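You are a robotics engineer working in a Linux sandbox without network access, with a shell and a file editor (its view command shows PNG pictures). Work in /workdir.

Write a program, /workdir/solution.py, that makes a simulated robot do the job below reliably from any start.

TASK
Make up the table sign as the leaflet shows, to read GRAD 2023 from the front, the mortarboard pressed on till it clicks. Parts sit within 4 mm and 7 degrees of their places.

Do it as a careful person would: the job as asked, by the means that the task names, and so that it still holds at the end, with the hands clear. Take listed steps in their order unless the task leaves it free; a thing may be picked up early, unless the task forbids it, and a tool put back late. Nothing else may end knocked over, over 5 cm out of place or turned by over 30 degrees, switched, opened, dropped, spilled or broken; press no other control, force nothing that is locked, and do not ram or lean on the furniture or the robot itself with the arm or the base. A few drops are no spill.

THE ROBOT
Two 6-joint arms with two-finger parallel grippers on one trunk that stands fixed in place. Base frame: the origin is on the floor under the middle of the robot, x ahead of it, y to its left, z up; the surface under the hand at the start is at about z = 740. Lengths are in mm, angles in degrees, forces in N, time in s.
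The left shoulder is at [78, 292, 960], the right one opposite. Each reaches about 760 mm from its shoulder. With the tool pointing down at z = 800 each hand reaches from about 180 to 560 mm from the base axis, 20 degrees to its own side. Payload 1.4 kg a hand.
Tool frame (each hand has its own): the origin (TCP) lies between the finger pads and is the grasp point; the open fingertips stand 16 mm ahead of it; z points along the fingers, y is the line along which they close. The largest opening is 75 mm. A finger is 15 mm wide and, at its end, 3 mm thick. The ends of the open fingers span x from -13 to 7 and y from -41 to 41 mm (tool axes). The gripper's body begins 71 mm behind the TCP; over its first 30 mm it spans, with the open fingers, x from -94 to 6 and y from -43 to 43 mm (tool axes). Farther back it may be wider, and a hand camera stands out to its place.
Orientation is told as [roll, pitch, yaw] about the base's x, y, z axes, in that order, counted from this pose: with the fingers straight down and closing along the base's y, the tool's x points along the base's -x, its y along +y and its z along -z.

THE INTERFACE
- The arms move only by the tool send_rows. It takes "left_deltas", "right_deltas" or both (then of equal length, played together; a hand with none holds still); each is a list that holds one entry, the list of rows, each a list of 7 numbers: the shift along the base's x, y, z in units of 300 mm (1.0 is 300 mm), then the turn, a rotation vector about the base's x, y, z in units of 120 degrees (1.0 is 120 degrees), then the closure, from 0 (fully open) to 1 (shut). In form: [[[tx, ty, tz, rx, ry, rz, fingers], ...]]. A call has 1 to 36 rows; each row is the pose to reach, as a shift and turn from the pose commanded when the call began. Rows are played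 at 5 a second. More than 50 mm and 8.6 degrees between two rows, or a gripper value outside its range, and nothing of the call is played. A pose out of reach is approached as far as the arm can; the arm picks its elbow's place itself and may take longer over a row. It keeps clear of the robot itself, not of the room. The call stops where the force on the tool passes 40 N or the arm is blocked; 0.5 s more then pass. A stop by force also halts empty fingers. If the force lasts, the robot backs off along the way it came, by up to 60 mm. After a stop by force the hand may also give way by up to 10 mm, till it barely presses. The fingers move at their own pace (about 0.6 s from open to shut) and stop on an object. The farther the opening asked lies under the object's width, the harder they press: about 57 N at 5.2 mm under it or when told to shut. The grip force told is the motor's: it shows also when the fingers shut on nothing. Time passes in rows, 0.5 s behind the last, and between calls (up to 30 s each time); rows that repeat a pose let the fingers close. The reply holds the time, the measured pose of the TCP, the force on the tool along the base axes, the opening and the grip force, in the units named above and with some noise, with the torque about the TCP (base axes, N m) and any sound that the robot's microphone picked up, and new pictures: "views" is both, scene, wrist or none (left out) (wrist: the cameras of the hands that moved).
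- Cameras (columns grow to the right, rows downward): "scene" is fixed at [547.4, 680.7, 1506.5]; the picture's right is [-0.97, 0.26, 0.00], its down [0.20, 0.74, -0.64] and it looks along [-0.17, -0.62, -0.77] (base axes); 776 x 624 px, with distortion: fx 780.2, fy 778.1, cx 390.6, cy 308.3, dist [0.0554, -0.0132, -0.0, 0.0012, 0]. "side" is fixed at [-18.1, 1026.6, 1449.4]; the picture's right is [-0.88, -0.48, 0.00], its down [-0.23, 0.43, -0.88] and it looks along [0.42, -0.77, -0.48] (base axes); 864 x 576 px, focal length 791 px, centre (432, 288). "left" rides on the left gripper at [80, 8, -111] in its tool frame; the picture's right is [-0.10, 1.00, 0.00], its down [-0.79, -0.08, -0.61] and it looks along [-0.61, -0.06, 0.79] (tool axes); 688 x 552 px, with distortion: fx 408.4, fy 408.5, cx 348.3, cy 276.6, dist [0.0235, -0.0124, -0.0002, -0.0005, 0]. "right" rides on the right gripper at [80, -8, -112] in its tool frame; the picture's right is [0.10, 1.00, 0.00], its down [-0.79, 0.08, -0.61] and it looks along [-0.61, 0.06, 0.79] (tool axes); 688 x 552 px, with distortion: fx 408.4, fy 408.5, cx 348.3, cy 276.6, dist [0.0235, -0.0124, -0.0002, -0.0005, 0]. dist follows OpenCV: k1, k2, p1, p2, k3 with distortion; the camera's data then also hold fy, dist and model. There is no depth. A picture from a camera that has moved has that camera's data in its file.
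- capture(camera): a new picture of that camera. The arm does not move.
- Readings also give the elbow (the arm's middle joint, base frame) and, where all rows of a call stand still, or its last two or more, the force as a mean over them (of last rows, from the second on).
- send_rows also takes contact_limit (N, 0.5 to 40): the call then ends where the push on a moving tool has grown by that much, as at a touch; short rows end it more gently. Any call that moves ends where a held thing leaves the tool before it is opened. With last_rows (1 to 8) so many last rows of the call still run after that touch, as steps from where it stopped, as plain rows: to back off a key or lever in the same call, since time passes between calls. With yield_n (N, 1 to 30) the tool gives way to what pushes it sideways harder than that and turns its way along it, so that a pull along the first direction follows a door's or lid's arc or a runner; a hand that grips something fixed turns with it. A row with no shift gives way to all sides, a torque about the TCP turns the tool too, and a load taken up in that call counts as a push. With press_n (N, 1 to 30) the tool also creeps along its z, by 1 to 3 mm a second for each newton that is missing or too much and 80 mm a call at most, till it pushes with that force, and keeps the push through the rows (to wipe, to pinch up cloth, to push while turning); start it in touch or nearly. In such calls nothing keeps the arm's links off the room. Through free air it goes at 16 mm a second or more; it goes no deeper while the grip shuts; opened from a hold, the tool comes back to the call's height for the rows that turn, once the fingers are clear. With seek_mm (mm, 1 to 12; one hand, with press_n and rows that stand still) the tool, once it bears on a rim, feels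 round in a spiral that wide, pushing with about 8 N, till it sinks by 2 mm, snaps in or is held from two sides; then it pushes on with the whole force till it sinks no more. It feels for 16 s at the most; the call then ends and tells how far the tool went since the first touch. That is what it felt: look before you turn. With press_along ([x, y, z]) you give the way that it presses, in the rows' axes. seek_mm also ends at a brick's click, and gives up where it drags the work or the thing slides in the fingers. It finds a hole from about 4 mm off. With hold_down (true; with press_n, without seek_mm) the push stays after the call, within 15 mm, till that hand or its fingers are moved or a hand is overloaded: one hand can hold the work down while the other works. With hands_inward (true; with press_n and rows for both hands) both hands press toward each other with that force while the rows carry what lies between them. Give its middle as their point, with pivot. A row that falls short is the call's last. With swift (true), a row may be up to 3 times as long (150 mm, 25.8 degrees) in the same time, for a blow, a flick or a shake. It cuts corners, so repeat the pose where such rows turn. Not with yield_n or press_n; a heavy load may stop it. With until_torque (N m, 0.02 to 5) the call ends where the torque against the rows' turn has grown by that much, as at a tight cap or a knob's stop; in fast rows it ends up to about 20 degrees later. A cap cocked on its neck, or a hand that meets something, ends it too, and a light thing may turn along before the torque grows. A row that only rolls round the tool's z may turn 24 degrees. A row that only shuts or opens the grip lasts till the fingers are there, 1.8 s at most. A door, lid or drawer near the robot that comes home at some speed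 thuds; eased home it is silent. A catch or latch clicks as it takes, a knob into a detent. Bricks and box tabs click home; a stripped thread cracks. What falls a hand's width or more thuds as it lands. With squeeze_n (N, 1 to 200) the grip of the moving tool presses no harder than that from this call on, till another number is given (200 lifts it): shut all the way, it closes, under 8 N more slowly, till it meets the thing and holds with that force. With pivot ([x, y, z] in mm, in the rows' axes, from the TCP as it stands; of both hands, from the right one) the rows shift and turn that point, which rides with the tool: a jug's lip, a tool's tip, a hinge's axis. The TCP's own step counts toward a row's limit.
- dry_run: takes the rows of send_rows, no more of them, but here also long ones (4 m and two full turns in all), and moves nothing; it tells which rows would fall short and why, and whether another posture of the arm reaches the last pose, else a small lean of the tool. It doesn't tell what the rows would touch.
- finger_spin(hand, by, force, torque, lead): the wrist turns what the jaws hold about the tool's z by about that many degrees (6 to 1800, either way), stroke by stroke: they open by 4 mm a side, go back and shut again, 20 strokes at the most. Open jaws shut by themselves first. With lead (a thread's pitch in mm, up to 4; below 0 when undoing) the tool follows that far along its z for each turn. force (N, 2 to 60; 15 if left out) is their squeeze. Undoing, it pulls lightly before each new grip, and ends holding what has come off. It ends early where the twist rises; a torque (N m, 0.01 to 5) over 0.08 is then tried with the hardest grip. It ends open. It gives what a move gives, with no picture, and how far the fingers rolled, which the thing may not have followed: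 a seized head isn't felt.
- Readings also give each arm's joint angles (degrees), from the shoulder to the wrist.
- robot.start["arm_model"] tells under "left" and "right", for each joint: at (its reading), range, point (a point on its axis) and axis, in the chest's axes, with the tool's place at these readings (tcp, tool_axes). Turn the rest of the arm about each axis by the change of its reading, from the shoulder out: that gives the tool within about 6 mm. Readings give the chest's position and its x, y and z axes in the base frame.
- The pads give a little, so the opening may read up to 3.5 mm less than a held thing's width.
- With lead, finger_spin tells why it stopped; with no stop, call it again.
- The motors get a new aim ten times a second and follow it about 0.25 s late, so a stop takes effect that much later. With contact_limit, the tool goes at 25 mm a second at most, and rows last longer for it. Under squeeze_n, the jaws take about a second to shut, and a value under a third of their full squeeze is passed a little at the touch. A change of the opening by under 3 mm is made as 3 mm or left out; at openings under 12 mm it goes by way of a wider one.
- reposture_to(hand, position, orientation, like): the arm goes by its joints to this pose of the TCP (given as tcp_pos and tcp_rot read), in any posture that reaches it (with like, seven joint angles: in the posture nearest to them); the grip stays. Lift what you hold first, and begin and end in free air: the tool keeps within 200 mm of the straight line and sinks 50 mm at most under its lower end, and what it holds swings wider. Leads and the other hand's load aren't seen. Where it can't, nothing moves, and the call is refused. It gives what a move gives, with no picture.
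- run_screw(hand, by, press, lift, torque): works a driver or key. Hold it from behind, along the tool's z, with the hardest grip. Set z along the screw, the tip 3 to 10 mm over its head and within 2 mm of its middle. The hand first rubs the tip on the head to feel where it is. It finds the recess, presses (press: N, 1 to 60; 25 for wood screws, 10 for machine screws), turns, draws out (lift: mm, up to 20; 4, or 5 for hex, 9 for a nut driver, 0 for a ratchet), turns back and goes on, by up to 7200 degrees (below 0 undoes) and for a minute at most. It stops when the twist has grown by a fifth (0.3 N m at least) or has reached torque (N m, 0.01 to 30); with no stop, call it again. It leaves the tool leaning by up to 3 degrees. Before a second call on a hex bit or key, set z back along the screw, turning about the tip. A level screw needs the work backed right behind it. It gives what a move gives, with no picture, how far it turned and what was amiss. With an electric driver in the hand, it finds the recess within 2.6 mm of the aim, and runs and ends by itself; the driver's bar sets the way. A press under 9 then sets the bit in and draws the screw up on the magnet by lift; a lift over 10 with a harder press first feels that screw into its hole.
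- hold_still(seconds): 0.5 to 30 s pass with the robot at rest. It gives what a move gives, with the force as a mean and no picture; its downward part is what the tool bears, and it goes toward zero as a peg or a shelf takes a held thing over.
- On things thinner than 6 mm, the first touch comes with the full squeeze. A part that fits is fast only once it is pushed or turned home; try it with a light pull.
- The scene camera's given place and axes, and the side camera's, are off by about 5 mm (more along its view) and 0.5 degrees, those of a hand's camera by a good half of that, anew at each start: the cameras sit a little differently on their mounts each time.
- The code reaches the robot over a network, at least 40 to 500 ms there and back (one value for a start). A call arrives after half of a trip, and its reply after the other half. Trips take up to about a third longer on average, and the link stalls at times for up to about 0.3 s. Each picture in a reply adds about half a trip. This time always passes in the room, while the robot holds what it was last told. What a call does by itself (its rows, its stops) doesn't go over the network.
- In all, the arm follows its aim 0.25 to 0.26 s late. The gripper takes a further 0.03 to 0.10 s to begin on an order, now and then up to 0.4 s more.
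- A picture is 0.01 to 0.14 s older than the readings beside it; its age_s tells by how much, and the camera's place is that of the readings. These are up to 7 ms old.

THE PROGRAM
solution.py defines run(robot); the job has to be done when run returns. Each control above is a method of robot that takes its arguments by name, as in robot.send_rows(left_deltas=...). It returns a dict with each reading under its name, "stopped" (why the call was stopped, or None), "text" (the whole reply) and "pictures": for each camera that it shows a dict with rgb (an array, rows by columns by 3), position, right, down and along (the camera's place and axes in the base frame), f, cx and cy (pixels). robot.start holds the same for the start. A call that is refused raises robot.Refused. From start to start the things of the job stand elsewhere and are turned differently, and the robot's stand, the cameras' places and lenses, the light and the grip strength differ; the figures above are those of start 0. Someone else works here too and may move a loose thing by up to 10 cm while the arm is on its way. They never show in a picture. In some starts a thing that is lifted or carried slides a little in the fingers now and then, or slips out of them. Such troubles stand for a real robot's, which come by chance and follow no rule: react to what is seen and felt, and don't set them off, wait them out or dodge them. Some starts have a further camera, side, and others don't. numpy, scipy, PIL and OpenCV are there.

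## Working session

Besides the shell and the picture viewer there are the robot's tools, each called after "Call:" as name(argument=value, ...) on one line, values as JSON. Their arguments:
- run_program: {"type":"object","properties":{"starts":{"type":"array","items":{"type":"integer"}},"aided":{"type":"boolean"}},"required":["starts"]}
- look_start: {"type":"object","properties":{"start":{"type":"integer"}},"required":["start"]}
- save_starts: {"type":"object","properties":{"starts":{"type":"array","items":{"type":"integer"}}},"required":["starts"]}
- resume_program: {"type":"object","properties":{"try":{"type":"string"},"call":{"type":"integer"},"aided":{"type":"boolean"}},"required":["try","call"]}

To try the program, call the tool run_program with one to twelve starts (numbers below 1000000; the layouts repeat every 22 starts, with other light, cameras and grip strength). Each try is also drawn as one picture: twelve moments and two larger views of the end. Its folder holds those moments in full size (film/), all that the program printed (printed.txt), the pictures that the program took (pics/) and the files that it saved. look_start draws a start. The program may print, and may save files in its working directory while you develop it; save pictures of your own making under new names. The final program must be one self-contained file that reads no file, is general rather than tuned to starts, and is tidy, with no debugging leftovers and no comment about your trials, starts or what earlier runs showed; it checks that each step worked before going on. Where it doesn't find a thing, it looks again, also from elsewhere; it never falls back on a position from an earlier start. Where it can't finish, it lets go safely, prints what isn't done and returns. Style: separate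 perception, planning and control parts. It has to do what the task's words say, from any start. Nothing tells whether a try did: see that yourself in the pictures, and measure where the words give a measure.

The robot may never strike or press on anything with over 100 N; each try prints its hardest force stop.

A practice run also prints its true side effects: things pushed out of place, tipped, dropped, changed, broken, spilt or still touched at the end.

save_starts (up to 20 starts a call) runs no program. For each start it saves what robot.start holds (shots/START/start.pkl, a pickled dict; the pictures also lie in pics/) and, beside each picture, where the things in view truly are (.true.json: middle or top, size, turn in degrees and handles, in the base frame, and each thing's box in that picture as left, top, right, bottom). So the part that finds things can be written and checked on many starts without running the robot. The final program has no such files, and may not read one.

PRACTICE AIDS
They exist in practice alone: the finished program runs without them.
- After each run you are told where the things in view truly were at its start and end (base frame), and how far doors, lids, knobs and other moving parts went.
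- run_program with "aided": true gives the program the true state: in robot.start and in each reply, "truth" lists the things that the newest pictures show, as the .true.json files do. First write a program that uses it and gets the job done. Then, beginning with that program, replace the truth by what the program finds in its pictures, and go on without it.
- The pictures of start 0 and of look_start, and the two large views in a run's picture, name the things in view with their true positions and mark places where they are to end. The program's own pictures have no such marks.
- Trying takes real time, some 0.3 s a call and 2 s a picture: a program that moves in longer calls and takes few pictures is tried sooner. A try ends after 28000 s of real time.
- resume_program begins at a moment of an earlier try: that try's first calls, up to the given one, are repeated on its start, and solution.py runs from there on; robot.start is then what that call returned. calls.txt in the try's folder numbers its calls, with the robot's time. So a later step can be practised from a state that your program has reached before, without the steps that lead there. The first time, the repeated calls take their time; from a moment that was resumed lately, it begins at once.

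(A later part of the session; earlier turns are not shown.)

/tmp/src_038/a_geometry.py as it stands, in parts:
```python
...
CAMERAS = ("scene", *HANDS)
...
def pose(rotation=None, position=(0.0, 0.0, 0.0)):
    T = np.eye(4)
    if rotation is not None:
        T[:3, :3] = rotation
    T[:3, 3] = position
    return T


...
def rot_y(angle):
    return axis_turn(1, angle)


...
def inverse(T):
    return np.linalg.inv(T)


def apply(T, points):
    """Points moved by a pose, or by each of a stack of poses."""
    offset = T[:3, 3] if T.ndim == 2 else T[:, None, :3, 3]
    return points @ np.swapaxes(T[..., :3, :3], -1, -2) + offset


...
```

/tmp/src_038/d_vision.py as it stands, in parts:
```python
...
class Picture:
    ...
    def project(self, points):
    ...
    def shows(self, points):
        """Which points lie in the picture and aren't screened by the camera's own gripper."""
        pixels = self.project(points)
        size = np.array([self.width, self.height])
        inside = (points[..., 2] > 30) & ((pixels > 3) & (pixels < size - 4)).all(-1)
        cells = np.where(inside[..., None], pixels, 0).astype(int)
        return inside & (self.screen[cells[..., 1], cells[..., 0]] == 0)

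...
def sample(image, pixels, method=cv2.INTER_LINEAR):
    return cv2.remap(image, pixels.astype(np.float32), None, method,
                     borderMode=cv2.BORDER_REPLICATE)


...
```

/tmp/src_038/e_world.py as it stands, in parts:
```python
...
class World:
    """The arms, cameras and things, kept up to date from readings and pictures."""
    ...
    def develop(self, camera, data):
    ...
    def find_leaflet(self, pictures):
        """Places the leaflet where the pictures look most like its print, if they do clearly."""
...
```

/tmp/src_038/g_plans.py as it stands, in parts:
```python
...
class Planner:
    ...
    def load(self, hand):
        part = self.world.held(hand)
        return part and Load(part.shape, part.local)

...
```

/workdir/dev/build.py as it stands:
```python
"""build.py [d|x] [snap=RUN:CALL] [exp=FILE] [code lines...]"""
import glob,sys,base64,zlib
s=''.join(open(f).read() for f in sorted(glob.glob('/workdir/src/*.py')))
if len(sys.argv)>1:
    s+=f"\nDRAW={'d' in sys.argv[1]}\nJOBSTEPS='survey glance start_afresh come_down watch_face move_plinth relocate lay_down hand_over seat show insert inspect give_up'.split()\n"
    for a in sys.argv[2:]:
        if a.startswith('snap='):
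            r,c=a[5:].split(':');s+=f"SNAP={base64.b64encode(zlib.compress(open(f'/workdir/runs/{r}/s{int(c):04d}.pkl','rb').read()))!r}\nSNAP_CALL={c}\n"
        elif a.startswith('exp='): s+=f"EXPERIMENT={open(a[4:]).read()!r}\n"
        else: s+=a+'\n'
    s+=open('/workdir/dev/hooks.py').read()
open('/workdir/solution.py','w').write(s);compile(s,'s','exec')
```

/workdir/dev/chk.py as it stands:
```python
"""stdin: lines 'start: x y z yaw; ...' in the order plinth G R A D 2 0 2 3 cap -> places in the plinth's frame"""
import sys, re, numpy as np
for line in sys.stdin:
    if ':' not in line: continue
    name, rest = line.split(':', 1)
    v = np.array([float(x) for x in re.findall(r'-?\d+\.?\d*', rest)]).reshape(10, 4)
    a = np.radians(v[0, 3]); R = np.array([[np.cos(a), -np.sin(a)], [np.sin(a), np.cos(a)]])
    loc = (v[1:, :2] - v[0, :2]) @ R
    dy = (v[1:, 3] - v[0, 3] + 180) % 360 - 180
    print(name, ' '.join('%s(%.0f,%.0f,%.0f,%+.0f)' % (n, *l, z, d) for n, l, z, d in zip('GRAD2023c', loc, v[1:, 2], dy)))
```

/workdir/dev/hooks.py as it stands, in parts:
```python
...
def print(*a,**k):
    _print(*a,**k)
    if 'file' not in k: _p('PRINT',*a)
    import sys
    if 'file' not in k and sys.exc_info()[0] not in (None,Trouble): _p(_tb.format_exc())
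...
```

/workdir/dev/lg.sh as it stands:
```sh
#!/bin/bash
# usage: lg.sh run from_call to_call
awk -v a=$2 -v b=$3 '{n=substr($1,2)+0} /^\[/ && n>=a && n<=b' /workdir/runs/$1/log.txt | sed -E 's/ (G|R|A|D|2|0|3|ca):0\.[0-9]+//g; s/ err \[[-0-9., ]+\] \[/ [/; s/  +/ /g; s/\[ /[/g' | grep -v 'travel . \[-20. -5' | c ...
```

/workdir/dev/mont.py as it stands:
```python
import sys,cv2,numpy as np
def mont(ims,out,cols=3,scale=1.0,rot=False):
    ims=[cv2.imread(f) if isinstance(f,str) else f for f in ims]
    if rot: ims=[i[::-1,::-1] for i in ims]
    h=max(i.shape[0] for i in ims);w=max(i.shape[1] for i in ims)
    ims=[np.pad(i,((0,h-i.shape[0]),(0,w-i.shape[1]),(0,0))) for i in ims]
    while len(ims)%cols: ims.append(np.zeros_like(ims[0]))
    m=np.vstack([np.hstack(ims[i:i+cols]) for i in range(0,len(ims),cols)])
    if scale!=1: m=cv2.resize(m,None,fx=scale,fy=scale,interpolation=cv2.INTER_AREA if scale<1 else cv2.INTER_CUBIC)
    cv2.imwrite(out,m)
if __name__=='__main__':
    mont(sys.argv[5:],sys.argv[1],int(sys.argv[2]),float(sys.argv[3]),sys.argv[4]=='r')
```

View /workdir/start0/pics/000_side.png

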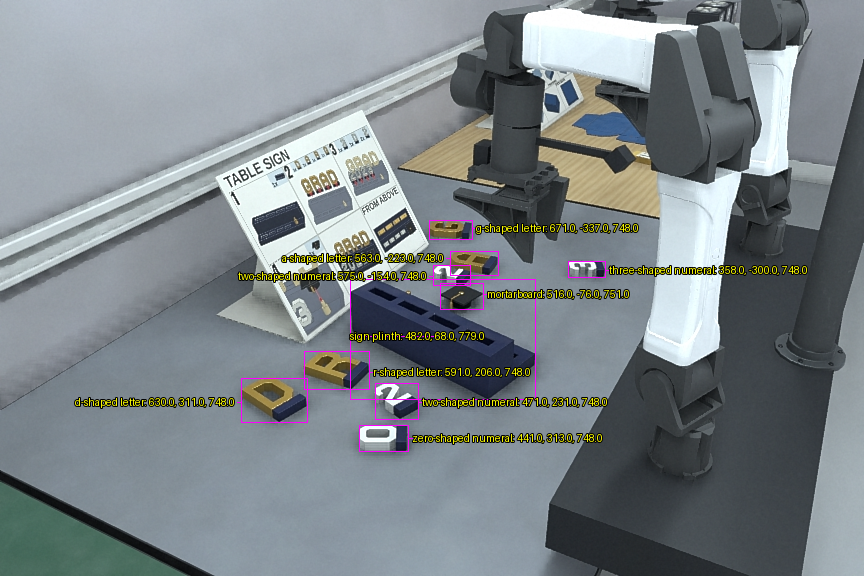

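```bash
cd /workdir && ls pics | head -40; ls /tmp/*.png | head -60; dev/lg.sh 038_start283 20 40 200
```

```text
/tmp/a.png
/tmp/b.png
/tmp/m.png
/tmp/m2.png
[20 58] glide l 19.5 err [1. -1.6 1.5 -0.3 -0.3 0. ] F [0.3 0. -0.1] w 58.1
[21 60] glide l 2.4 err [-2. 1.6 -1.1 0.3 0.1 0.1] F [0.1 0.9 1.5] w 58.1
[22 61] glide l 2.8 err [-2.1 1.4 -0.7 0.4 0.4 -0.1] F [-1.8 0.9 0.8] w 58.1
[23 62] glide l 2.6 err [-0.2 -0.9 -0.6 -0.1 0.1 0.1] F [1.2 -1.2 -0.9] w 58.1
[24 64] grip l 36.0 35.2 True moved [0. -0.1 0. -0.1 -0. -0.1]
[25 66] glide l 55.0 err [-0.8 1.7 -1.2 0.2 0.2 -0.1] F [0. 0.8 -1.7] w 35.0
[26 66] pic 15 left | MISS 2held[0. 0. 0. 0. 0. 0.] 0.2s
[26 66] LAY_DOWN 2 4 goal [330. 20.]@95 clear [4, 8] left y[40, 30, 64]z[-0.71, -0.0, -0.71]c-1o75 m28
[27 69] travel l [4. 4. 146. 35. 79. 77.] [241.4 218. 816.8]
[28 71] glide l 55.4 err [-2.9 -14.5 11.1 -5.2 0.8 0.7] F [-1.9 -3.6 8. ] w 34.8
[29 73] glide l 18.4 err [-2.9 -11.4 8.5 -4.1 1. 0.2] F [-1.1 -1.4 9. ] w 34.8
[29 73] PRINT Trouble: the left hand is held up
[32 77] glide l 55.0 err [-1.9 0.1 -1.1 -0. 0.4 -0.1] F [0.6 0.3 -1. ] w 57.6
[33 77] pic 16 left 2*:0.81 2[246.8 232.5 748.1]@-20 0.2s
[33 77] RELOCATE cap 8 goal [330. 20.]@95 clear [4, 8] left y[40, 30, 64]z[-0.71, -0.0, -0.71]c-1o75 m28
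[34 81] COME_DOWN cap right x[0, 0, 16]z[-0.0, -0.0, -1.0]c+0o75 m30
[35 85] travel r [26. 37. 93. 51. 88. 41.] [385.5 -102. 822.5]
[36 85] pic 17 scene pl:0.81 0.2s
[37 85] pic 18 right ca*:0.94 pl:0.77 cap[385.2 -99.7 751.8]@73 0.2s
[38 88] glide r 38.6 err [-3. -0.4 -3.2 -0.2 0.5 -0.2] F [1.2 -0.6 0.8] w 75.0
[39 88] pic 19 right ca*:0.93 cap[385.2 -99.8 751.8]@73 0.1s
[40 90] glide r 4.4 err [-3.1 -0.2 -2.8 -0.2 0.5 0. ] F [0.9 0.8 -1. ] w 75.0
```

```bash
cd /workdir && find . /tmp -iname '*leaf*' -not -path '*/bash_jobs*' 2>/dev/null | head; ls runs | head -20; ls dev; ls runs/001*/pics 2>/dev/null | head -30
```

```text
./dev/t_leaf.py
./dev/t_leaf2.py
002_start1
004_start0
005_start0
006_start1
007_start1
008_start0
008_start2
008_start4
009_start4
010_start1
010_start2
010_start4
010_start9
011_start0
012_start1
012_start4
012_start9
013_start4
014_start4
015_start0
arm.pkl
build.py
chk.py
ed.py
ex_guard.py
exlib.py
explore.py
find.txt
fit_arm.py
fit_cap.py
fit_glyph.py
fit_grip.py
fit_plinth.py
fitcore.py
guard_rows.pkl
hooks.py
ins.py
kin.py
lg.sh
lib.py
m.png
m2.png
mont.py
mounts.pkl
plsum.py
reg_arm.py
reg_fr.py
sheet0.png
sheet1.png
sm.py
t1.py
t2.py
t3.py
t4.py
t5.py
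t6.py
t7.py
t_47.py
t_63.py
t_64.py
t_afresh.py
t_bias.py
t_bias2.py
t_bias3.py
t_cal.py
t_cam.py
t_cap.py
t_creep.py
t_find.py
t_first.py
t_guard.py
t_guard2.py
t_guard3.py
t_j.py
t_lag.py
t_lag2.py
t_leaf.py
t_leaf2.py
t_map.py
t_oor.py
t_own.py
t_own2.py
t_piv.py
t_plan.py
t_plinth.py
t_seq.py
t_small.py
t_stiff.py
t_view.py
tab.py
x_ins.py
```

```bash
cd /workdir && cat dev/t_leaf2.py | head -40; cat dev/lib.py; ls runs/002_start1/ runs/002_start1/pics | head -60; ls shots | head -5
```

```text
exec(open('/workdir/dev/lib.py').read())
ims=[]
for s in (0,22,9,31,13,35,11,33,8,30,20,12):
    st=pickle.load(open(f'shots/{s}/start.pkl','rb'))
    w=World(st);pics=[w.develop(c,st['pictures'][c]) for c in CAMERAS]
    w.find_leaflet(pics)
    v,u=np.meshgrid(np.arange(330,-30,-1.),np.arange(250,-250,-1.),indexing='ij')
    P=np.stack([0*u,u,v],-1);best=None
    for p in pics:
        Q=apply(inverse(w.cameras[p.camera].pose)@w.leaflet.pose@rot_y(30),P);sh=p.shows(Q)
        im=sample(p.rgb,p.project(Q))*sh[...,None]
        q=sh.mean()*(1+(p.camera=='scene'))
        if best is None or q>best[0]: best=(q,im)
    im=best[1][...,::-1].astype(np.uint8).copy();cv2.rectangle(im,(40,33),(460,330),(255,0,255),1)
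    cv2.imwrite(f'/tmp/l{len(ims):02d}.jpg',im);ims.append(1)
import glob as _g,os as _o
_o.environ.setdefault('OPENBLAS_NUM_THREADS','1')
for _f in sorted(_g.glob('/workdir/src/*.py')): exec(compile(open(_f).read(),_f,'exec'))
import sys,pickle,json,time
sys.path.insert(0,'/workdir/dev')
from mont import mont
np.set_printoptions(precision=2,suppress=True,linewidth=220)
KIND={'sign plinth':'plinth','mortarboard':'cap','g-shaped letter':'G','r-shaped letter':'R','a-shaped letter':'A','d-shaped letter':'D','two-shaped numeral':'2','zero-shaped numeral':'0','three-shaped numeral':'3'}
def true_things(s):
    out={}
    for f in _g.glob(f'/workdir/shots/{s}/pics/*.true.json'):
        for t in json.load(open(f))['things']:
            if t['name'] not in KIND: continue
            k=KIND[t['name']];sh=shape_of(k);x,y=t['centre'][:2];T=sh.resting(rot_z(t['yaw'])@sh.rests[0],x,y)
            if k=='cap': T=T@shift(0,2,0)
            out[k,x,y]=(k,T)
    return list(out.values())
def draw(world,pic,scale=1.5,gamma=0.7,seen=None):
    im=(255*(pic.rgb[...,::-1]/255.)**gamma).astype(np.uint8);im[pic.screen>0,2]//=2
    im=cv2.resize(im,None,fx=scale,fy=scale,interpolation=cv2.INTER_CUBIC)
    back=inverse(world.cameras[pic.camera].pose)
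    def dot(p,c): cv2.circle(im,tuple(np.round(((p+0.5)*scale-0.5)*16).astype(int)),10,c,-1,cv2.LINE_AA,4)
    for t in world.things:
        if not t.known: continue
        T=back@t.pose;o=visible_outline(pic,t.shape,T,world._screens(pic,[t]))
        if len(o.points)==0: continue
        px,n,_=project_outline(pic,o,T);off,w=nearest_edges(pic,px,n,1.5)
        for p,ok in zip(px,(w>0)&(abs(off)<0.8)): dot(p,(0,255,0) if ok else (0,0,255))
    if world.leaflet.known:
        P=apply(back@world.leaflet.pose@rot_y(30),shell((0,-210,0),(0,210,297),6));P=P[pic.shows(P)]
        L=apply(inverse(back@world.leaflet.pose@rot_y(30)),P);P=P[(abs(L[:,1])>209)|(L[:,2]<1)|(L[:,2]>296)]
        for p in pic.project(P): dot(p,(255,0,255))
    return im
def restore(run,call):
    """World and job state from a snapshot"""
    st,cov,rig,grasp,cams,npic=pickle.load(open(f'/workdir/runs/{run}/s{call:04d}.pkl','rb'))
    n=run.split('start')[1];n=n if _o.path.exists(f'/workdir/shots/{n}') else 0;s=pickle.load(open(f'/workdir/shots/{n}/start.pkl','rb'));s['pictures']={c:s['pictures'][c] for c in cams}
    global CAMERAS;keep=CAMERAS;CAMERAS=cams
    w=World(s);CAMERAS=keep;o=list(w.arms.values())+w.things+[w.leaflet]+list(w.cameras.values())
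    for x,d in zip(o,st): x.__dict__.update({k:(o[v] if k=='parent' and v is not None else v) for k,v in d.items()})
    for t in w.things: t.handled=getattr(t,'tumbled',t.handled);t.witnesses=set(t.witnesses)
    w.filter.covariance=cov;w.grasp=grasp and Grasp(*grasp);return w
def picture_at(run,call,w):
    caps=[int(l.split()[0]) for l in open(f'/workdir/runs/{run}/calls.txt') if 'capture' in l]
    fs=sorted((f for f in _g.glob(f'/workdir/runs/{run}/pics/*.png') if '/000_' not in f),key=lambda f:int(f.split('/')[-1].split('_')[0]));assert len(fs)==len(caps),(len(fs),len(caps))
    f=fs[caps.index(call)];cam=f.split('_')[-1][:-4]
    d=json.load(open(f[:-3]+'json'));d=d.get('camera',d) if isinstance(d.get('camera'),dict) else d;d['rgb']=cv2.imread(f)[...,::-1]
    return w.develop(cam,d)
def catch_up(run,w,call):
    """arm readings as they were at a call"""
    t=[float(l.split()[1]) for l in open(f'/workdir/runs/{run}/calls.txt') if l.split()[0]==str(call)][0]
    m=[r for n,k,r,a in pickle.load(open(f'/workdir/runs/{run}/moves.pkl','rb')) if r['clock']<=t+0.05]
    w.take(m[-1])
runs/002_start1/:
pics

runs/002_start1/pics:
000_left.json
000_left.png
000_right.json
000_right.png
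000_scene.json
000_scene.png
000_side.json
000_side.png
0
1
10
100
101
```

```bash
cd /workdir && cat > dev/t_leaf3.py <<'E'
exec(open('/workdir/dev/lib.py').read())
out=[]
for s in list(range(0,40))+list(range(100,158)):
    try: st=pickle.load(open(f'shots/{s}/start.pkl','rb'))
    except Exception: continue
    w=World(st);pics=[w.develop(c,st['pictures'][c]) for c in CAMERAS]
    w.find_leaflet(pics)
    if not w.leaflet.known: continue
    v,u=np.meshgrid(np.arange(305,-8,-.35),np.arange(218,-218,-.35),indexing='ij')
    P=np.stack([0*u,u,v],-1)
    for p in pics:
        T=inverse(w.cameras[p.camera].pose)@w.leaflet.pose@rot_y(30)
        c=apply(T,np.array([[0,-200,10],[0,200,10],[0,200,290],[0,-200,290.]]))
        if not p.shows(c).all(): continue
        area=cv2.contourArea(p.project(c).astype(np.float32))
        Q=apply(T,P);out.append((area,s,p.camera,sample(p.rgb,p.project(Q))[...,::-1].astype(np.uint8)))
    out=sorted(out,key=lambda o:-o[0])[:3]
for i,o in enumerate(out): print(o[:3]);cv2.imwrite(f'/tmp/leaf{i}.png',o[3])
E
timeout 550 python3 dev/t_leaf3.py
```

```text
(48360.39868032574, 18, 'scene')
(47263.64374969662, 110, 'scene')
(47109.521440920114, 132, 'scene')
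```

View /tmp/leaf0.png

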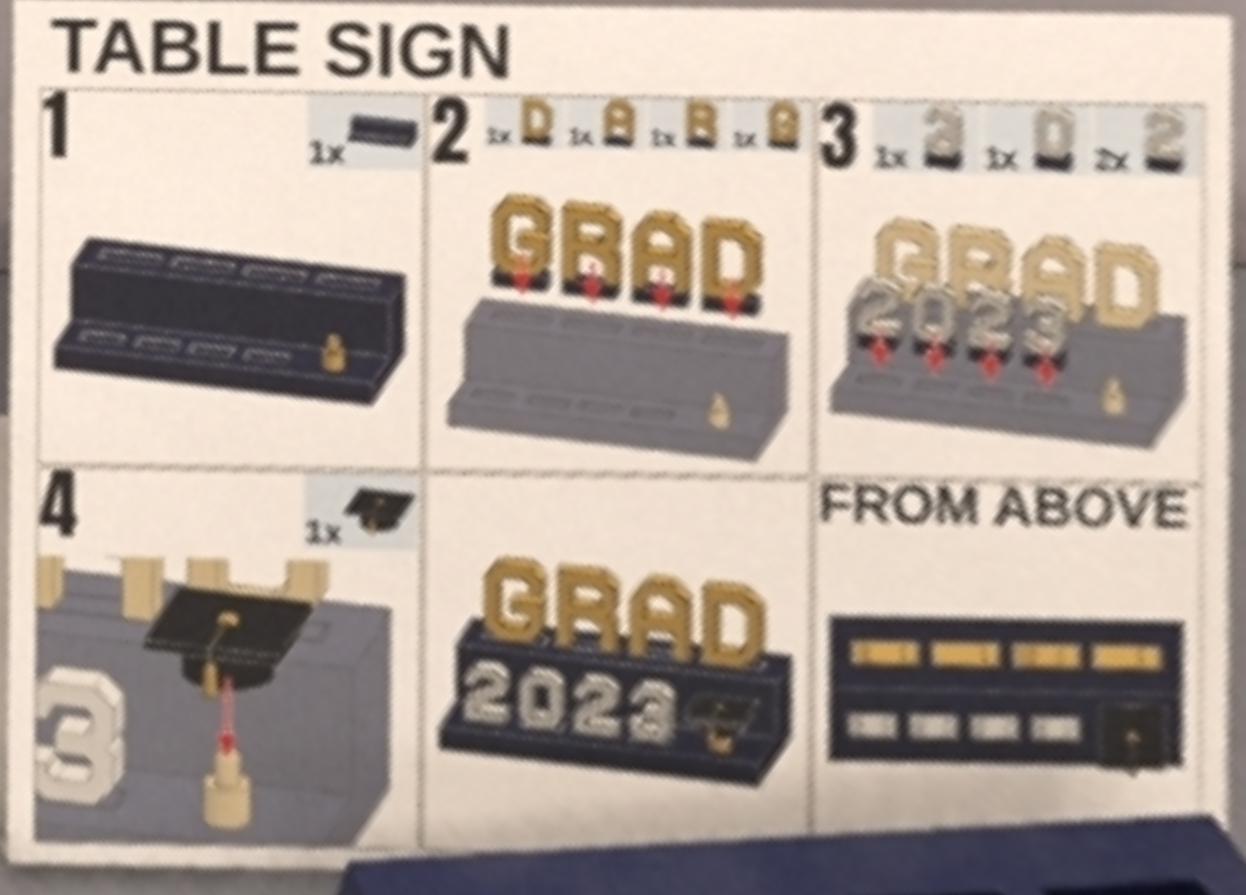

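```bash
cd /workdir && python3 dev/build.py && wc -l solution.py && tail -5 solution.py && grep -n -i -E "open\(|pickle|truth|imwrite|imread|debug|DRAW\b|TODO|start [0-9]|trial" solution.py; python3 -m pyflakes solution.py 2>&1 | head; grep -n "print(" solution.py; md5sum solution.py; cp solution.py /tmp/final_039.py
```

```text
2913 solution.py
        return False


def run(robot):
    Job(robot).run()
578:    """An arm's last readings, and what is known of the way they differ from the truth."""
911:    def draw(self, shape, turned):
931:        drawing, middle = self.draw(shape, turned)
2142:        """The best way to draw a part that no hand can take into the open, or None."""
python3.13: No module named pyflakes
2531:            print("The sign is made up.")
2541:            print(f"{type(trouble).__name__}: {trouble}")
2557:        print("Not in place:", ", ".join(KINDS[step] for step in self.steps_left()) or "unchecked")
a22b90b62dc89b9a69749e4782b5a25d  solution.py
```

Call:
run_program(starts=[285,286,287,288,289,290,291,292,293,294,295,296])

```text
start 285: the program ran to its end; ended at 895 s after 515 calls; force stops 0; side effects: none; picture: runs/039_start285/film.png
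truly, at the start (base frame, mm): sign plinth middle [582.0, -107.0, 779.0], turned -65.0 degrees; g-shaped letter middle [552.0, -450.0, 748.0], turned -87.0 degrees; r-shaped letter middle [549.0, 103.0, 748.0], turned -76.0 degrees; a-shaped letter middle [647.0, -320.0, 748.0], turned -77.0 degrees; d-shaped letter middle [563.0, 199.0, 748.0], turned -93.0 degrees; two-shaped numeral middle [535.0, -328.0, 748.0], turned -128.0 degrees; zero-shaped numeral middle [350.0, 181.0, 748.0], turned -64.0 degrees; two-shaped numeral middle [437.0, 100.0, 748.0], turned -92.0 degrees; three-shaped numeral middle [324.0, -279.0, 748.0], turned -71.0 degrees; mortarboard middle [358.0, -72.0, 751.0], turned -108.0 degrees
truly, at the end (base frame, mm): sign plinth middle [382.0, 103.0, 779.0], turned -47.0 degrees; g-shaped letter middle [336.0, 195.0, 846.0], turned -47.0 degrees; r-shaped letter middle [381.0, 147.0, 846.0], turned -47.0 degrees; a-shaped letter middle [426.0, 99.0, 846.0], turned -47.0 degrees; d-shaped letter middle [471.0, 51.0, 846.0], turned -47.0 degrees; two-shaped numeral middle [285.0, 161.0, 781.0], turned -47.0 degrees; zero-shaped numeral middle [319.0, 125.0, 781.0], turned -47.0 degrees; two-shaped numeral middle [354.0, 89.0, 781.0], turned -47.0 degrees; three-shaped numeral middle [388.0, 53.0, 781.0], turned -47.0 degrees; mortarboard middle [425.0, 1.0, 791.0], turned -47.0 degrees
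The sign is made up.

start 286: the program ran to its end; ended at 791 s after 477 calls; force stops 0; side effects: none; picture: runs/039_start286/film.png
truly, at the start (base frame, mm): sign plinth middle [482.0, 68.0, 779.0], turned -13.0 degrees; g-shaped letter middle [671.0, -337.0, 748.0], turned -71.0 degrees; r-shaped letter middle [591.0, 206.0, 748.0], turned -89.0 degrees; a-shaped letter middle [563.0, -223.0, 748.0], turned -84.0 degrees; d-shaped letter middle [630.0, 311.0, 748.0], turned -104.0 degrees; two-shaped numeral middle [575.0, -154.0, 748.0], turned -87.0 degrees; zero-shaped numeral middle [441.0, 313.0, 748.0], turned -62.0 degrees; two-shaped numeral middle [471.0, 231.0, 748.0], turned -109.0 degrees; three-shaped numeral middle [358.0, -300.0, 748.0], turned -63.0 degrees; mortarboard middle [516.0, -76.0, 751.0], turned 167.0 degrees
truly, at the end (base frame, mm): sign plinth middle [360.0, 47.0, 779.0], turned 47.0 degrees; g-shaped letter middle [271.0, -6.0, 846.0], turned 47.0 degrees; r-shaped letter middle [316.0, 43.0, 846.0], turned 47.0 degrees; a-shaped letter middle [361.0, 91.0, 846.0], turned 47.0 degrees; d-shaped letter middle [406.0, 140.0, 846.0], turned 47.0 degrees; two-shaped numeral middle [376.0, 20.0, 781.0], turned 47.0 degrees; zero-shaped numeral middle [342.0, -17.0, 781.0], turned 47.0 degrees; two-shaped numeral middle [308.0, -54.0, 781.0], turned 48.0 degrees; three-shaped numeral middle [411.0, 56.0, 781.0], turned 47.0 degrees; mortarboard middle [459.0, 97.0, 791.0], turned 47.0 degrees
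Trouble: no free route for the right arm
The sign is made up.

start 287: the program ran to its end; ended at 841 s after 490 calls; force stops 0; side effects: none; picture: runs/039_start287/film.png
truly, at the start (base frame, mm): sign plinth middle [450.0, -1.0, 779.0], turned 180.0 degrees; g-shaped letter middle [576.0, -414.0, 748.0], turned -90.0 degrees; r-shaped letter middle [584.0, 134.0, 748.0], turned -79.0 degrees; a-shaped letter middle [624.0, -264.0, 748.0], turned -104.0 degrees; d-shaped letter middle [701.0, 173.0, 748.0], turned -101.0 degrees; two-shaped numeral middle [509.0, -206.0, 748.0], turned -89.0 degrees; zero-shaped numeral middle [480.0, 217.0, 748.0], turned -76.0 degrees; two-shaped numeral middle [583.0, 229.0, 748.0], turned -124.0 degrees; three-shaped numeral middle [380.0, -248.0, 748.0], turned -88.0 degrees; mortarboard middle [392.0, -150.0, 751.0], turned -138.0 degrees
truly, at the end (base frame, mm): sign plinth middle [339.0, 77.0, 779.0], turned 120.0 degrees; g-shaped letter middle [362.0, -23.0, 846.0], turned 120.0 degrees; r-shaped letter middle [329.0, 34.0, 846.0], turned 120.0 degrees; a-shaped letter middle [296.0, 91.0, 846.0], turned 120.0 degrees; d-shaped letter middle [263.0, 148.0, 846.0], turned 120.0 degrees; two-shaped numeral middle [369.0, 84.0, 781.0], turned 120.0 degrees; zero-shaped numeral middle [394.0, 41.0, 781.0], turned 119.0 degrees; two-shaped numeral middle [419.0, -3.0, 781.0], turned 120.0 degrees; three-shaped numeral middle [344.0, 128.0, 781.0], turned 119.0 degrees; mortarboard middle [320.0, 187.0, 791.0], turned 120.0 degrees
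Trouble: the 2 has slid in the fingers
Trouble: the 2 has slid in the fingers
The sign is made up.

start 288: the program ran to its end; ended at 782 s after 473 calls; force stops 0; side effects: none; picture: runs/039_start288/film.png
truly, at the start (base frame, mm): sign plinth middle [516.0, 48.0, 779.0], turned -89.0 degrees; g-shaped letter middle [605.0, -293.0, 748.0], turned -122.0 degrees; r-shaped letter middle [562.0, 271.0, 748.0], turned -97.0 degrees; a-shaped letter middle [610.0, -167.0, 748.0], turned -49.0 degrees; d-shaped letter middle [577.0, 398.0, 748.0], turned -114.0 degrees; two-shaped numeral middle [399.0, -189.0, 748.0], turned -112.0 degrees; zero-shaped numeral middle [435.0, 334.0, 748.0], turned -103.0 degrees; two-shaped numeral middle [388.0, 223.0, 748.0], turned -123.0 degrees; three-shaped numeral middle [487.0, -186.0, 748.0], turned -75.0 degrees; mortarboard middle [390.0, -44.0, 751.0], turned 177.0 degrees
truly, at the end (base frame, mm): sign plinth middle [355.0, 40.0, 779.0], turned -68.0 degrees; g-shaped letter middle [345.0, 143.0, 846.0], turned -68.0 degrees; r-shaped letter middle [370.0, 82.0, 846.0], turned -68.0 degrees; a-shaped letter middle [395.0, 21.0, 846.0], turned -68.0 degrees; d-shaped letter middle [420.0, -40.0, 846.0], turned -68.0 degrees; two-shaped numeral middle [286.0, 129.0, 781.0], turned -68.0 degrees; zero-shaped numeral middle [305.0, 83.0, 781.0], turned -67.0 degrees; two-shaped numeral middle [323.0, 37.0, 781.0], turned -68.0 degrees; three-shaped numeral middle [343.0, -9.0, 781.0], turned -68.0 degrees; mortarboard middle [359.0, -70.0, 791.0], turned -68.0 degrees
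The sign is made up.

start 289: the program ran to its end; ended at 1043 s after 565 calls; force stops 0; side effects: none; picture: runs/039_start289/film.png
truly, at the start (base frame, mm): sign plinth middle [525.0, -116.0, 779.0], turned -172.0 degrees; g-shaped letter middle [551.0, -508.0, 748.0], turned -66.0 degrees; r-shaped letter middle [659.0, 42.0, 748.0], turned -65.0 degrees; a-shaped letter middle [487.0, -261.0, 748.0], turned -109.0 degrees; d-shaped letter middle [628.0, 180.0, 748.0], turned -76.0 degrees; two-shaped numeral middle [405.0, -352.0, 748.0], turned -134.0 degrees; zero-shaped numeral middle [555.0, 93.0, 748.0], turned -82.0 degrees; two-shaped numeral middle [406.0, 70.0, 748.0], turned -70.0 degrees; three-shaped numeral middle [546.0, -409.0, 748.0], turned -87.0 degrees; mortarboard middle [289.0, -209.0, 751.0], turned -69.0 degrees
truly, at the end (base frame, mm): sign plinth middle [355.0, -32.0, 779.0], turned 127.0 degrees; g-shaped letter middle [391.0, -129.0, 846.0], turned 127.0 degrees; r-shaped letter middle [351.0, -77.0, 846.0], turned 127.0 degrees; a-shaped letter middle [311.0, -24.0, 846.0], turned 127.0 degrees; d-shaped letter middle [271.0, 28.0, 846.0], turned 128.0 degrees; two-shaped numeral middle [384.0, -21.0, 781.0], turned 127.0 degrees; zero-shaped numeral middle [414.0, -61.0, 781.0], turned 128.0 degrees; two-shaped numeral middle [445.0, -101.0, 781.0], turned 127.0 degrees; three-shaped numeral middle [354.0, 18.0, 781.0], turned 127.0 degrees; mortarboard middle [322.0, 73.0, 791.0], turned 127.0 degrees
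Trouble: the 2 has slid in the fingers
Trouble: the 3 isn't where it was
Trouble: the 3 has slid in the fingers
The sign is made up.

start 290: the program ran to its end; ended at 859 s after 472 calls; force stops 0; side effects: none; picture: runs/039_start290/film.png
truly, at the start (base frame, mm): sign plinth middle [372.0, -19.0, 779.0], turned -152.0 degrees; g-shaped letter middle [577.0, -365.0, 748.0], turned -94.0 degrees; r-shaped letter middle [626.0, 141.0, 748.0], turned -81.0 degrees; a-shaped letter middle [568.0, -265.0, 748.0], turned -89.0 degrees; d-shaped letter middle [621.0, 262.0, 748.0], turned -105.0 degrees; two-shaped numeral middle [546.0, -187.0, 748.0], turned -83.0 degrees; zero-shaped numeral middle [512.0, 269.0, 748.0], turned -111.0 degrees; two-shaped numeral middle [413.0, 164.0, 748.0], turned -89.0 degrees; three-shaped numeral middle [452.0, -252.0, 748.0], turned -102.0 degrees; mortarboard middle [329.0, -245.0, 751.0], turned -15.0 degrees
truly, at the end (base frame, mm): sign plinth middle [359.0, -39.0, 779.0], turned 134.0 degrees; g-shaped letter middle [406.0, -131.0, 846.0], turned 135.0 degrees; r-shaped letter middle [360.0, -84.0, 846.0], turned 134.0 degrees; a-shaped letter middle [314.0, -36.0, 846.0], turned 134.0 degrees; d-shaped letter middle [268.0, 11.0, 846.0], turned 134.0 degrees; two-shaped numeral middle [386.0, -25.0, 781.0], turned 134.0 degrees; zero-shaped numeral middle [421.0, -61.0, 781.0], turned 134.0 degrees; two-shaped numeral middle [456.0, -96.0, 781.0], turned 134.0 degrees; three-shaped numeral middle [352.0, 12.0, 781.0], turned 134.0 degrees; mortarboard middle [314.0, 62.0, 791.0], turned 134.0 degrees
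The sign is made up.

start 291: the program ran to its end; ended at 938 s after 468 calls; force stops 0; side effects: none; picture: runs/039_start291/film.png
truly, at the start (base frame, mm): sign plinth middle [474.0, 8.0, 779.0], turned 170.0 degrees; g-shaped letter middle [711.0, -365.0, 748.0], turned -97.0 degrees; r-shaped letter middle [548.0, 169.0, 748.0], turned -98.0 degrees; a-shaped letter middle [558.0, -301.0, 748.0], turned -73.0 degrees; d-shaped letter middle [627.0, 288.0, 748.0], turned -116.0 degrees; two-shaped numeral middle [390.0, -209.0, 748.0], turned -91.0 degrees; zero-shaped numeral middle [329.0, 215.0, 748.0], turned -97.0 degrees; two-shaped numeral middle [409.0, 155.0, 748.0], turned -82.0 degrees; three-shaped numeral middle [513.0, -404.0, 748.0], turned -45.0 degrees; mortarboard middle [337.0, -140.0, 751.0], turned -95.0 degrees
truly, at the end (base frame, mm): sign plinth middle [345.0, -20.0, 779.0], turned 131.0 degrees; g-shaped letter middle [387.0, -115.0, 846.0], turned 131.0 degrees; r-shaped letter middle [344.0, -64.0, 846.0], turned 131.0 degrees; a-shaped letter middle [301.0, -14.0, 846.0], turned 130.0 degrees; d-shaped letter middle [257.0, 36.0, 846.0], turned 131.0 degrees; two-shaped numeral middle [374.0, -7.0, 781.0], turned 131.0 degrees; zero-shaped numeral middle [406.0, -45.0, 781.0], turned 130.0 degrees; two-shaped numeral middle [439.0, -83.0, 781.0], turned 131.0 degrees; three-shaped numeral middle [341.0, 31.0, 781.0], turned 130.0 degrees; mortarboard middle [306.0, 84.0, 791.0], turned 131.0 degrees
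Trouble: the R isn't where it was
The sign is made up.

start 292: the program ran to its end; ended at 877 s after 525 calls; force stops 0; side effects: none; picture: runs/039_start292/film.png
truly, at the start (base frame, mm): sign plinth middle [400.0, -64.0, 779.0], turned 9.0 degrees; g-shaped letter middle [615.0, -472.0, 748.0], turned -126.0 degrees; r-shaped letter middle [619.0, 21.0, 748.0], turned -110.0 degrees; a-shaped letter middle [521.0, -270.0, 748.0], turned -102.0 degrees; d-shaped letter middle [553.0, 190.0, 748.0], turned -63.0 degrees; two-shaped numeral middle [354.0, -309.0, 748.0], turned -70.0 degrees; zero-shaped numeral middle [336.0, 90.0, 748.0], turned -86.0 degrees; two-shaped numeral middle [507.0, 100.0, 748.0], turned -74.0 degrees; three-shaped numeral middle [428.0, -440.0, 748.0], turned -60.0 degrees; mortarboard middle [419.0, -206.0, 751.0], turned -25.0 degrees
truly, at the end (base frame, mm): sign plinth middle [401.0, -64.0, 779.0], turned 9.0 degrees; g-shaped letter middle [298.0, -49.0, 846.0], turned 8.0 degrees; r-shaped letter middle [364.0, -39.0, 846.0], turned 9.0 degrees; a-shaped letter middle [428.0, -29.0, 846.0], turned 9.0 degrees; d-shaped letter middle [494.0, -19.0, 846.0], turned 8.0 degrees; two-shaped numeral middle [396.0, -94.0, 781.0], turned 8.0 degrees; zero-shaped numeral middle [347.0, -102.0, 781.0], turned 9.0 degrees; two-shaped numeral middle [297.0, -109.0, 781.0], turned 9.0 degrees; three-shaped numeral middle [445.0, -87.0, 781.0], turned 9.0 degrees; mortarboard middle [509.0, -86.0, 791.0], turned 9.0 degrees
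Trouble: the R slipped from the left hand
The sign is made up.

start 293: the program ran to its end; ended at 828 s after 487 calls; force stops 0; side effects: none; picture: runs/039_start293/film.png
truly, at the start (base frame, mm): sign plinth middle [440.0, -111.0, 779.0], turned 171.0 degrees; g-shaped letter middle [590.0, -515.0, 748.0], turned -119.0 degrees; r-shaped letter middle [567.0, 63.0, 748.0], turned -62.0 degrees; a-shaped letter middle [570.0, -263.0, 748.0], turned -100.0 degrees; d-shaped letter middle [611.0, 168.0, 748.0], turned -68.0 degrees; two-shaped numeral middle [563.0, -434.0, 748.0], turned -86.0 degrees; zero-shaped numeral middle [482.0, 153.0, 748.0], turned -79.0 degrees; two-shaped numeral middle [405.0, 66.0, 748.0], turned -123.0 degrees; three-shaped numeral middle [478.0, -475.0, 748.0], turned -85.0 degrees; mortarboard middle [356.0, -292.0, 751.0], turned -114.0 degrees
truly, at the end (base frame, mm): sign plinth middle [440.0, -111.0, 779.0], turned 171.0 degrees; g-shaped letter middle [532.0, -157.0, 846.0], turned 171.0 degrees; r-shaped letter middle [468.0, -146.0, 846.0], turned 171.0 degrees; a-shaped letter middle [402.0, -136.0, 846.0], turned 171.0 degrees; d-shaped letter middle [337.0, -125.0, 846.0], turned 171.0 degrees; two-shaped numeral middle [454.0, -83.0, 781.0], turned 171.0 degrees; zero-shaped numeral middle [503.0, -91.0, 781.0], turned 171.0 degrees; two-shaped numeral middle [552.0, -99.0, 781.0], turned 171.0 degrees; three-shaped numeral middle [404.0, -75.0, 781.0], turned 171.0 degrees; mortarboard middle [343.0, -57.0, 791.0], turned 171.0 degrees
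Trouble: the right hand is held up
Trouble: the G isn't where it was
Trouble: the G isn't where it was
Trouble: the 2 isn't where it was
The sign is made up.

start 294: the program ran to its end; ended at 933 s after 557 calls; force stops 0; side effects: none; picture: runs/039_start294/film.png
truly, at the start (base frame, mm): sign plinth middle [647.0, -50.0, 779.0], turned -82.0 degrees; g-shaped letter middle [668.0, -362.0, 748.0], turned -102.0 degrees; r-shaped letter middle [484.0, 33.0, 748.0], turned -118.0 degrees; a-shaped letter middle [610.0, -259.0, 748.0], turned -86.0 degrees; d-shaped letter middle [592.0, 295.0, 748.0], turned -86.0 degrees; two-shaped numeral middle [318.0, -182.0, 748.0], turned -68.0 degrees; zero-shaped numeral middle [553.0, 227.0, 748.0], turned -101.0 degrees; two-shaped numeral middle [407.0, 139.0, 748.0], turned -122.0 degrees; three-shaped numeral middle [491.0, -315.0, 748.0], turned -77.0 degrees; mortarboard middle [461.0, -162.0, 751.0], turned -120.0 degrees
truly, at the end (base frame, mm): sign plinth middle [340.0, 31.0, 779.0], turned -65.0 degrees; g-shaped letter middle [325.0, 133.0, 846.0], turned -65.0 degrees; r-shaped letter middle [353.0, 73.0, 846.0], turned -65.0 degrees; a-shaped letter middle [381.0, 13.0, 846.0], turned -65.0 degrees; d-shaped letter middle [409.0, -46.0, 846.0], turned -65.0 degrees; two-shaped numeral middle [267.0, 117.0, 781.0], turned -65.0 degrees; zero-shaped numeral middle [287.0, 72.0, 781.0], turned -65.0 degrees; two-shaped numeral middle [309.0, 27.0, 781.0], turned -65.0 degrees; three-shaped numeral middle [330.0, -19.0, 781.0], turned -66.0 degrees; mortarboard middle [349.0, -80.0, 791.0], turned -65.0 degrees
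Trouble: the R slipped from the left hand
Trouble: the A isn't where it was
Trouble: the 0 has slid in the fingers
The sign is made up.

start 295: the program ran to its end; ended at 914 s after 481 calls; force stops 0; side effects: none; picture: runs/039_start295/film.png
truly, at the start (base frame, mm): sign plinth middle [572.0, -80.0, 779.0], turned -93.0 degrees; g-shaped letter middle [589.0, -405.0, 748.0], turned -128.0 degrees; r-shaped letter middle [629.0, 157.0, 748.0], turned -97.0 degrees; a-shaped letter middle [565.0, -310.0, 748.0], turned -92.0 degrees; d-shaped letter middle [584.0, 256.0, 748.0], turned -100.0 degrees; two-shaped numeral middle [329.0, -236.0, 748.0], turned -76.0 degrees; zero-shaped numeral middle [467.0, 241.0, 748.0], turned -75.0 degrees; two-shaped numeral middle [479.0, 168.0, 748.0], turned -92.0 degrees; three-shaped numeral middle [402.0, -310.0, 748.0], turned -83.0 degrees; mortarboard middle [424.0, -169.0, 751.0], turned -11.0 degrees
truly, at the end (base frame, mm): sign plinth middle [367.0, -10.0, 779.0], turned -75.0 degrees; g-shaped letter middle [369.0, 93.0, 846.0], turned -74.0 degrees; r-shaped letter middle [387.0, 29.0, 846.0], turned -75.0 degrees; a-shaped letter middle [404.0, -34.0, 846.0], turned -74.0 degrees; d-shaped letter middle [422.0, -97.0, 846.0], turned -75.0 degrees; two-shaped numeral middle [309.0, 87.0, 781.0], turned -75.0 degrees; zero-shaped numeral middle [322.0, 38.0, 781.0], turned -74.0 degrees; two-shaped numeral middle [335.0, -9.0, 781.0], turned -75.0 degrees; three-shaped numeral middle [349.0, -58.0, 781.0], turned -75.0 degrees; mortarboard middle [358.0, -121.0, 791.0], turned -74.0 degrees
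The sign is made up.

start 296: the program ran to its end; ended at 1397 s after 652 calls; force stops 0; side effects: none; picture: runs/039_start296/film.png
truly, at the start (base frame, mm): sign plinth middle [449.0, -90.0, 779.0], turned 175.0 degrees; g-shaped letter middle [598.0, -482.0, 748.0], turned -75.0 degrees; r-shaped letter middle [651.0, 70.0, 748.0], turned -79.0 degrees; a-shaped letter middle [660.0, -280.0, 748.0], turned -53.0 degrees; d-shaped letter middle [660.0, 161.0, 748.0], turned -87.0 degrees; two-shaped numeral middle [347.0, -262.0, 748.0], turned -108.0 degrees; zero-shaped numeral middle [547.0, 185.0, 748.0], turned -78.0 degrees; two-shaped numeral middle [399.0, 59.0, 748.0], turned -82.0 degrees; three-shaped numeral middle [466.0, -365.0, 748.0], turned -113.0 degrees; mortarboard middle [474.0, -257.0, 751.0], turned 59.0 degrees
truly, at the end (base frame, mm): sign plinth middle [449.0, -90.0, 779.0], turned 175.0 degrees; g-shaped letter middle [545.0, -129.0, 846.0], turned 175.0 degrees; r-shaped letter middle [479.0, -123.0, 846.0], turned 174.0 degrees; a-shaped letter middle [413.0, -117.0, 846.0], turned 175.0 degrees; d-shaped letter middle [348.0, -111.0, 846.0], turned 175.0 degrees; two-shaped numeral middle [460.0, -61.0, 781.0], turned 175.0 degrees; zero-shaped numeral middle [510.0, -66.0, 781.0], turned 175.0 degrees; two-shaped numeral middle [560.0, -71.0, 781.0], turned 175.0 degrees; three-shaped numeral middle [411.0, -57.0, 781.0], turned 175.0 degrees; mortarboard middle [349.0, -43.0, 791.0], turned 174.0 degrees
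Trouble: the R isn't where it was
Trouble: the R had to be drawn into the open
Trouble: the R had to be drawn into the open
Trouble: the R had to be drawn into the open
Trouble: the R had to be drawn into the open
Trouble: the R had to be drawn into the open
Trouble: the R had to be drawn into the open
Trouble: the R had to be drawn into the open
Trouble: the R had to be drawn into the open
Trouble: the R had to be drawn into the open
Trouble: the R had to be drawn into the open
The sign is made up.
```

```bash
cd /workdir && python3 dev/chk.py <<'E'
285: 382 103 779 -47; 336 195 846 -47; 381 147 846 -47; 426 99 846 -47; 471 51 846 -47; 285 161 781 -47; 319 125 781 -47; 354 89 781 -47; 388 53 781 -47; 425 1 791 -47
286: 360 47 779 47; 271 -6 846 47; 316 43 846 47; 361 91 846 47; 406 140 846 47; 376 20 781 47; 342 -17 781 47; 308 -54 781 48; 411 56 781 47; 459 97 791 47
287: 339 77 779 120; 362 -23 846 120; 329 34 846 120; 296 91 846 120; 263 148 846 120; 369 84 781 120; 394 41 781 119; 419 -3 781 120; 344 128 781 119; 320 187 791 120
288: 355 40 779 -68; 345 143 846 -68; 370 82 846 -68; 395 21 846 -68; 420 -40 846 -68; 286 129 781 -68; 305 83 781 -67; 323 37 781 -68; 343 -9 781 -68; 359 -70 791 -68
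289: 355 -32 779 127; 391 -129 846 127; 351 -77 846 127; 311 -24 846 127; 271 28 846 128; 384 -21 781 127; 414 -61 781 128; 445 -101 781 127; 354 18 781 127; 322 73 791 127
290: 359 -39 779 134; 406 -131 846 135; 360 -84 846 134; 314 -36 846 134; 268 11 846 134; 386 -25 781 134; 421 -61 781 134; 456 -96 781 134; 352 12 781 134; 314 62 791 134
291: 345 -20 779 131; 387 -115 846 131; 344 -64 846 131; 301 -14 846 130; 257 36 846 131; 374 -7 781 131; 406 -45 781 130; 439 -83 781 131; 341 31 781 130; 306 84 791 131
292: 401 -64 779 9; 298 -49 846 8; 364 -39 846 9; 428 -29 846 9; 494 -19 846 8; 396 -94 781 8; 347 -102 781 9; 297 -109 781 9; 445 -87 781 9; 509 -86 791 9
293: 440 -111 779 171; 532 -157 846 171; 468 -146 846 171; 402 -136 846 171; 337 -125 846 171; 454 -83 781 171; 503 -91 781 171; 552 -99 781 171; 404 -75 781 171; 343 -57 791 171
294: 340 31 779 -65; 325 133 846 -65; 353 73 846 -65; 381 13 846 -65; 409 -46 846 -65; 267 117 781 -65; 287 72 781 -65; 309 27 781 -65; 330 -19 781 -66; 349 -80 791 -65
295: 367 -10 779 -75; 369 93 846 -74; 387 29 846 -75; 404 -34 846 -74; 422 -97 846 -75; 309 87 781 -75; 322 38 781 -74; 335 -9 781 -75; 349 -58 781 -75; 358 -121 791 -74
296: 449 -90 779 175; 545 -129 846 175; 479 -123 846 174; 413 -117 846 175; 348 -111 846 175; 460 -61 781 175; 510 -66 781 175; 560 -71 781 175; 411 -57 781 175; 349 -43 791 174
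E
ls runs/039_start296; sed -n '/def pull/,/^    def /p' src/g_plans.py
```

```text
285 G(-99,29,846,+0) R(-33,29,846,+0) A(33,29,846,+0) D(99,30,846,+0) 2(-109,-31,781,+0) 0(-59,-31,781,+0) 2(-9,-30,781,+0) 3(41,-30,781,+0) c(104,-38,791,+0)
286 G(-99,29,846,+0) R(-33,29,846,+0) A(33,29,846,+0) D(99,30,846,+0) 2(-9,-30,781,+0) 0(-59,-30,781,+0) 2(-109,-31,781,+1) 3(41,-31,781,+0) c(104,-38,791,+0)
287 G(-98,30,846,+0) R(-32,30,846,+0) A(34,30,846,+0) D(99,30,846,+0) 2(-9,-29,781,+0) 0(-59,-30,781,-1) 2(-109,-29,781,+0) 3(42,-30,781,-1) c(105,-39,791,+0)
288 G(-99,29,846,+0) R(-33,30,846,+0) A(33,30,846,+0) D(99,30,846,+0) 2(-108,-31,781,+0) 0(-59,-30,781,+1) 2(-9,-31,781,+0) 3(41,-29,781,+0) c(103,-37,791,+0)
289 G(-99,30,846,+0) R(-34,30,846,+0) A(33,30,846,+0) D(98,31,846,+1) 2(-9,-30,781,+0) 0(-59,-30,781,+1) 2(-109,-30,781,+0) 3(41,-29,781,+0) c(104,-37,791,+0)
290 G(-99,30,846,+1) R(-33,31,846,+0) A(33,30,846,+0) D(99,31,846,+0) 2(-9,-29,781,+0) 0(-59,-29,781,+0) 2(-108,-30,781,+0) 3(42,-30,781,+0) c(104,-38,791,+0)
291 G(-99,31,846,+0) R(-33,30,846,+0) A(33,29,846,-1) D(100,30,846,+0) 2(-9,-30,781,+0) 0(-59,-30,781,-1) 2(-109,-30,781,+0) 3(41,-30,781,-1) c(104,-39,791,+0)
292 G(-99,31,846,-1) R(-33,30,846,+0) A(32,30,846,+0) D(99,30,846,-1) 2(-10,-29,781,-1) 0(-59,-29,781,+0) 2(-110,-28,781,+0) 3(40,-30,781,+0) c(103,-39,791,+0)
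293 G(-98,31,846,+0) R(-33,30,846,+0) A(34,31,846,+0) D(100,30,846,+0) 2(-9,-30,781,+0) 0(-59,-30,781,+0) 2(-109,-29,781,+0) 3(41,-30,781,+0) c(104,-38,791,+0)
294 G(-99,30,846,+0) R(-33,30,846,+0) A(34,30,846,+0) D(99,30,846,+0) 2(-109,-30,781,+0) 0(-60,-31,781,+0) 2(-9,-30,781,+0) 3(41,-30,781,-1) c(104,-39,791,+0)
295 G(-99,29,846,+1) R(-32,29,846,+0) A(33,30,846,+1) D(98,31,846,+0) 2(-109,-31,781,+0) 0(-58,-31,781,+1) 2(-9,-31,781,+0) 3(42,-30,781,+0) c(105,-37,791,+1)
296 G(-99,30,846,+0) R(-33,30,846,-1) A(34,30,846,+0) D(99,30,846,+0) 2(-8,-30,781,+0) 0(-59,-29,781,+0) 2(-109,-29,781,+0) 3(41,-30,781,+0) c(104,-38,791,-1)
calls.txt
film
film.png
pics
printed.txt
solution.py
    def pull(self, part):
        """The best way to draw a part that no hand can take into the open, or None."""
        bodies, grasps = self.world.bodies([part]), touches(part.shape, part.pose)
        found = []
        for reach in self.reaches(part.shape, part.pose, grasps, bodies)[:5]:
            arm = self.arms[reach.hand]
            for length, angle in itertools.product((40, 70, 100), range(0, 360, 20)):
                way = apply(rot_z(angle), length * X)
                poses = sweep(part.pose, shift(*way) @ part.pose)
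                gaps = gaps_to(bodies + FIXTURES[1:], apply(poses, part.shape.hull))
                qs = arm.angles(poses @ reach.grasp.local)
                if (gaps.min() > min(gaps[0] - 1, 10) and joint_room(qs).min() > LEAST_ROOM
                        and Space(arm, bodies, 0).gaps(qs).min() > 0):
                    far = np.linalg.norm(poses[-1, :2, 3] - (400, 220 * side_of(reach.hand)))
                    merit = reach.merit + 0.5 * min(gaps[-1], 40) - 0.15 * far
                    found.append(Pull(merit, reach, way))
        return max(found, key=lambda pull: pull.merit, default=None)

    # ----- Sliding the plinth to where the hands reach all its seats

    @staticmethod
    def seat_merits(poses, step):
```

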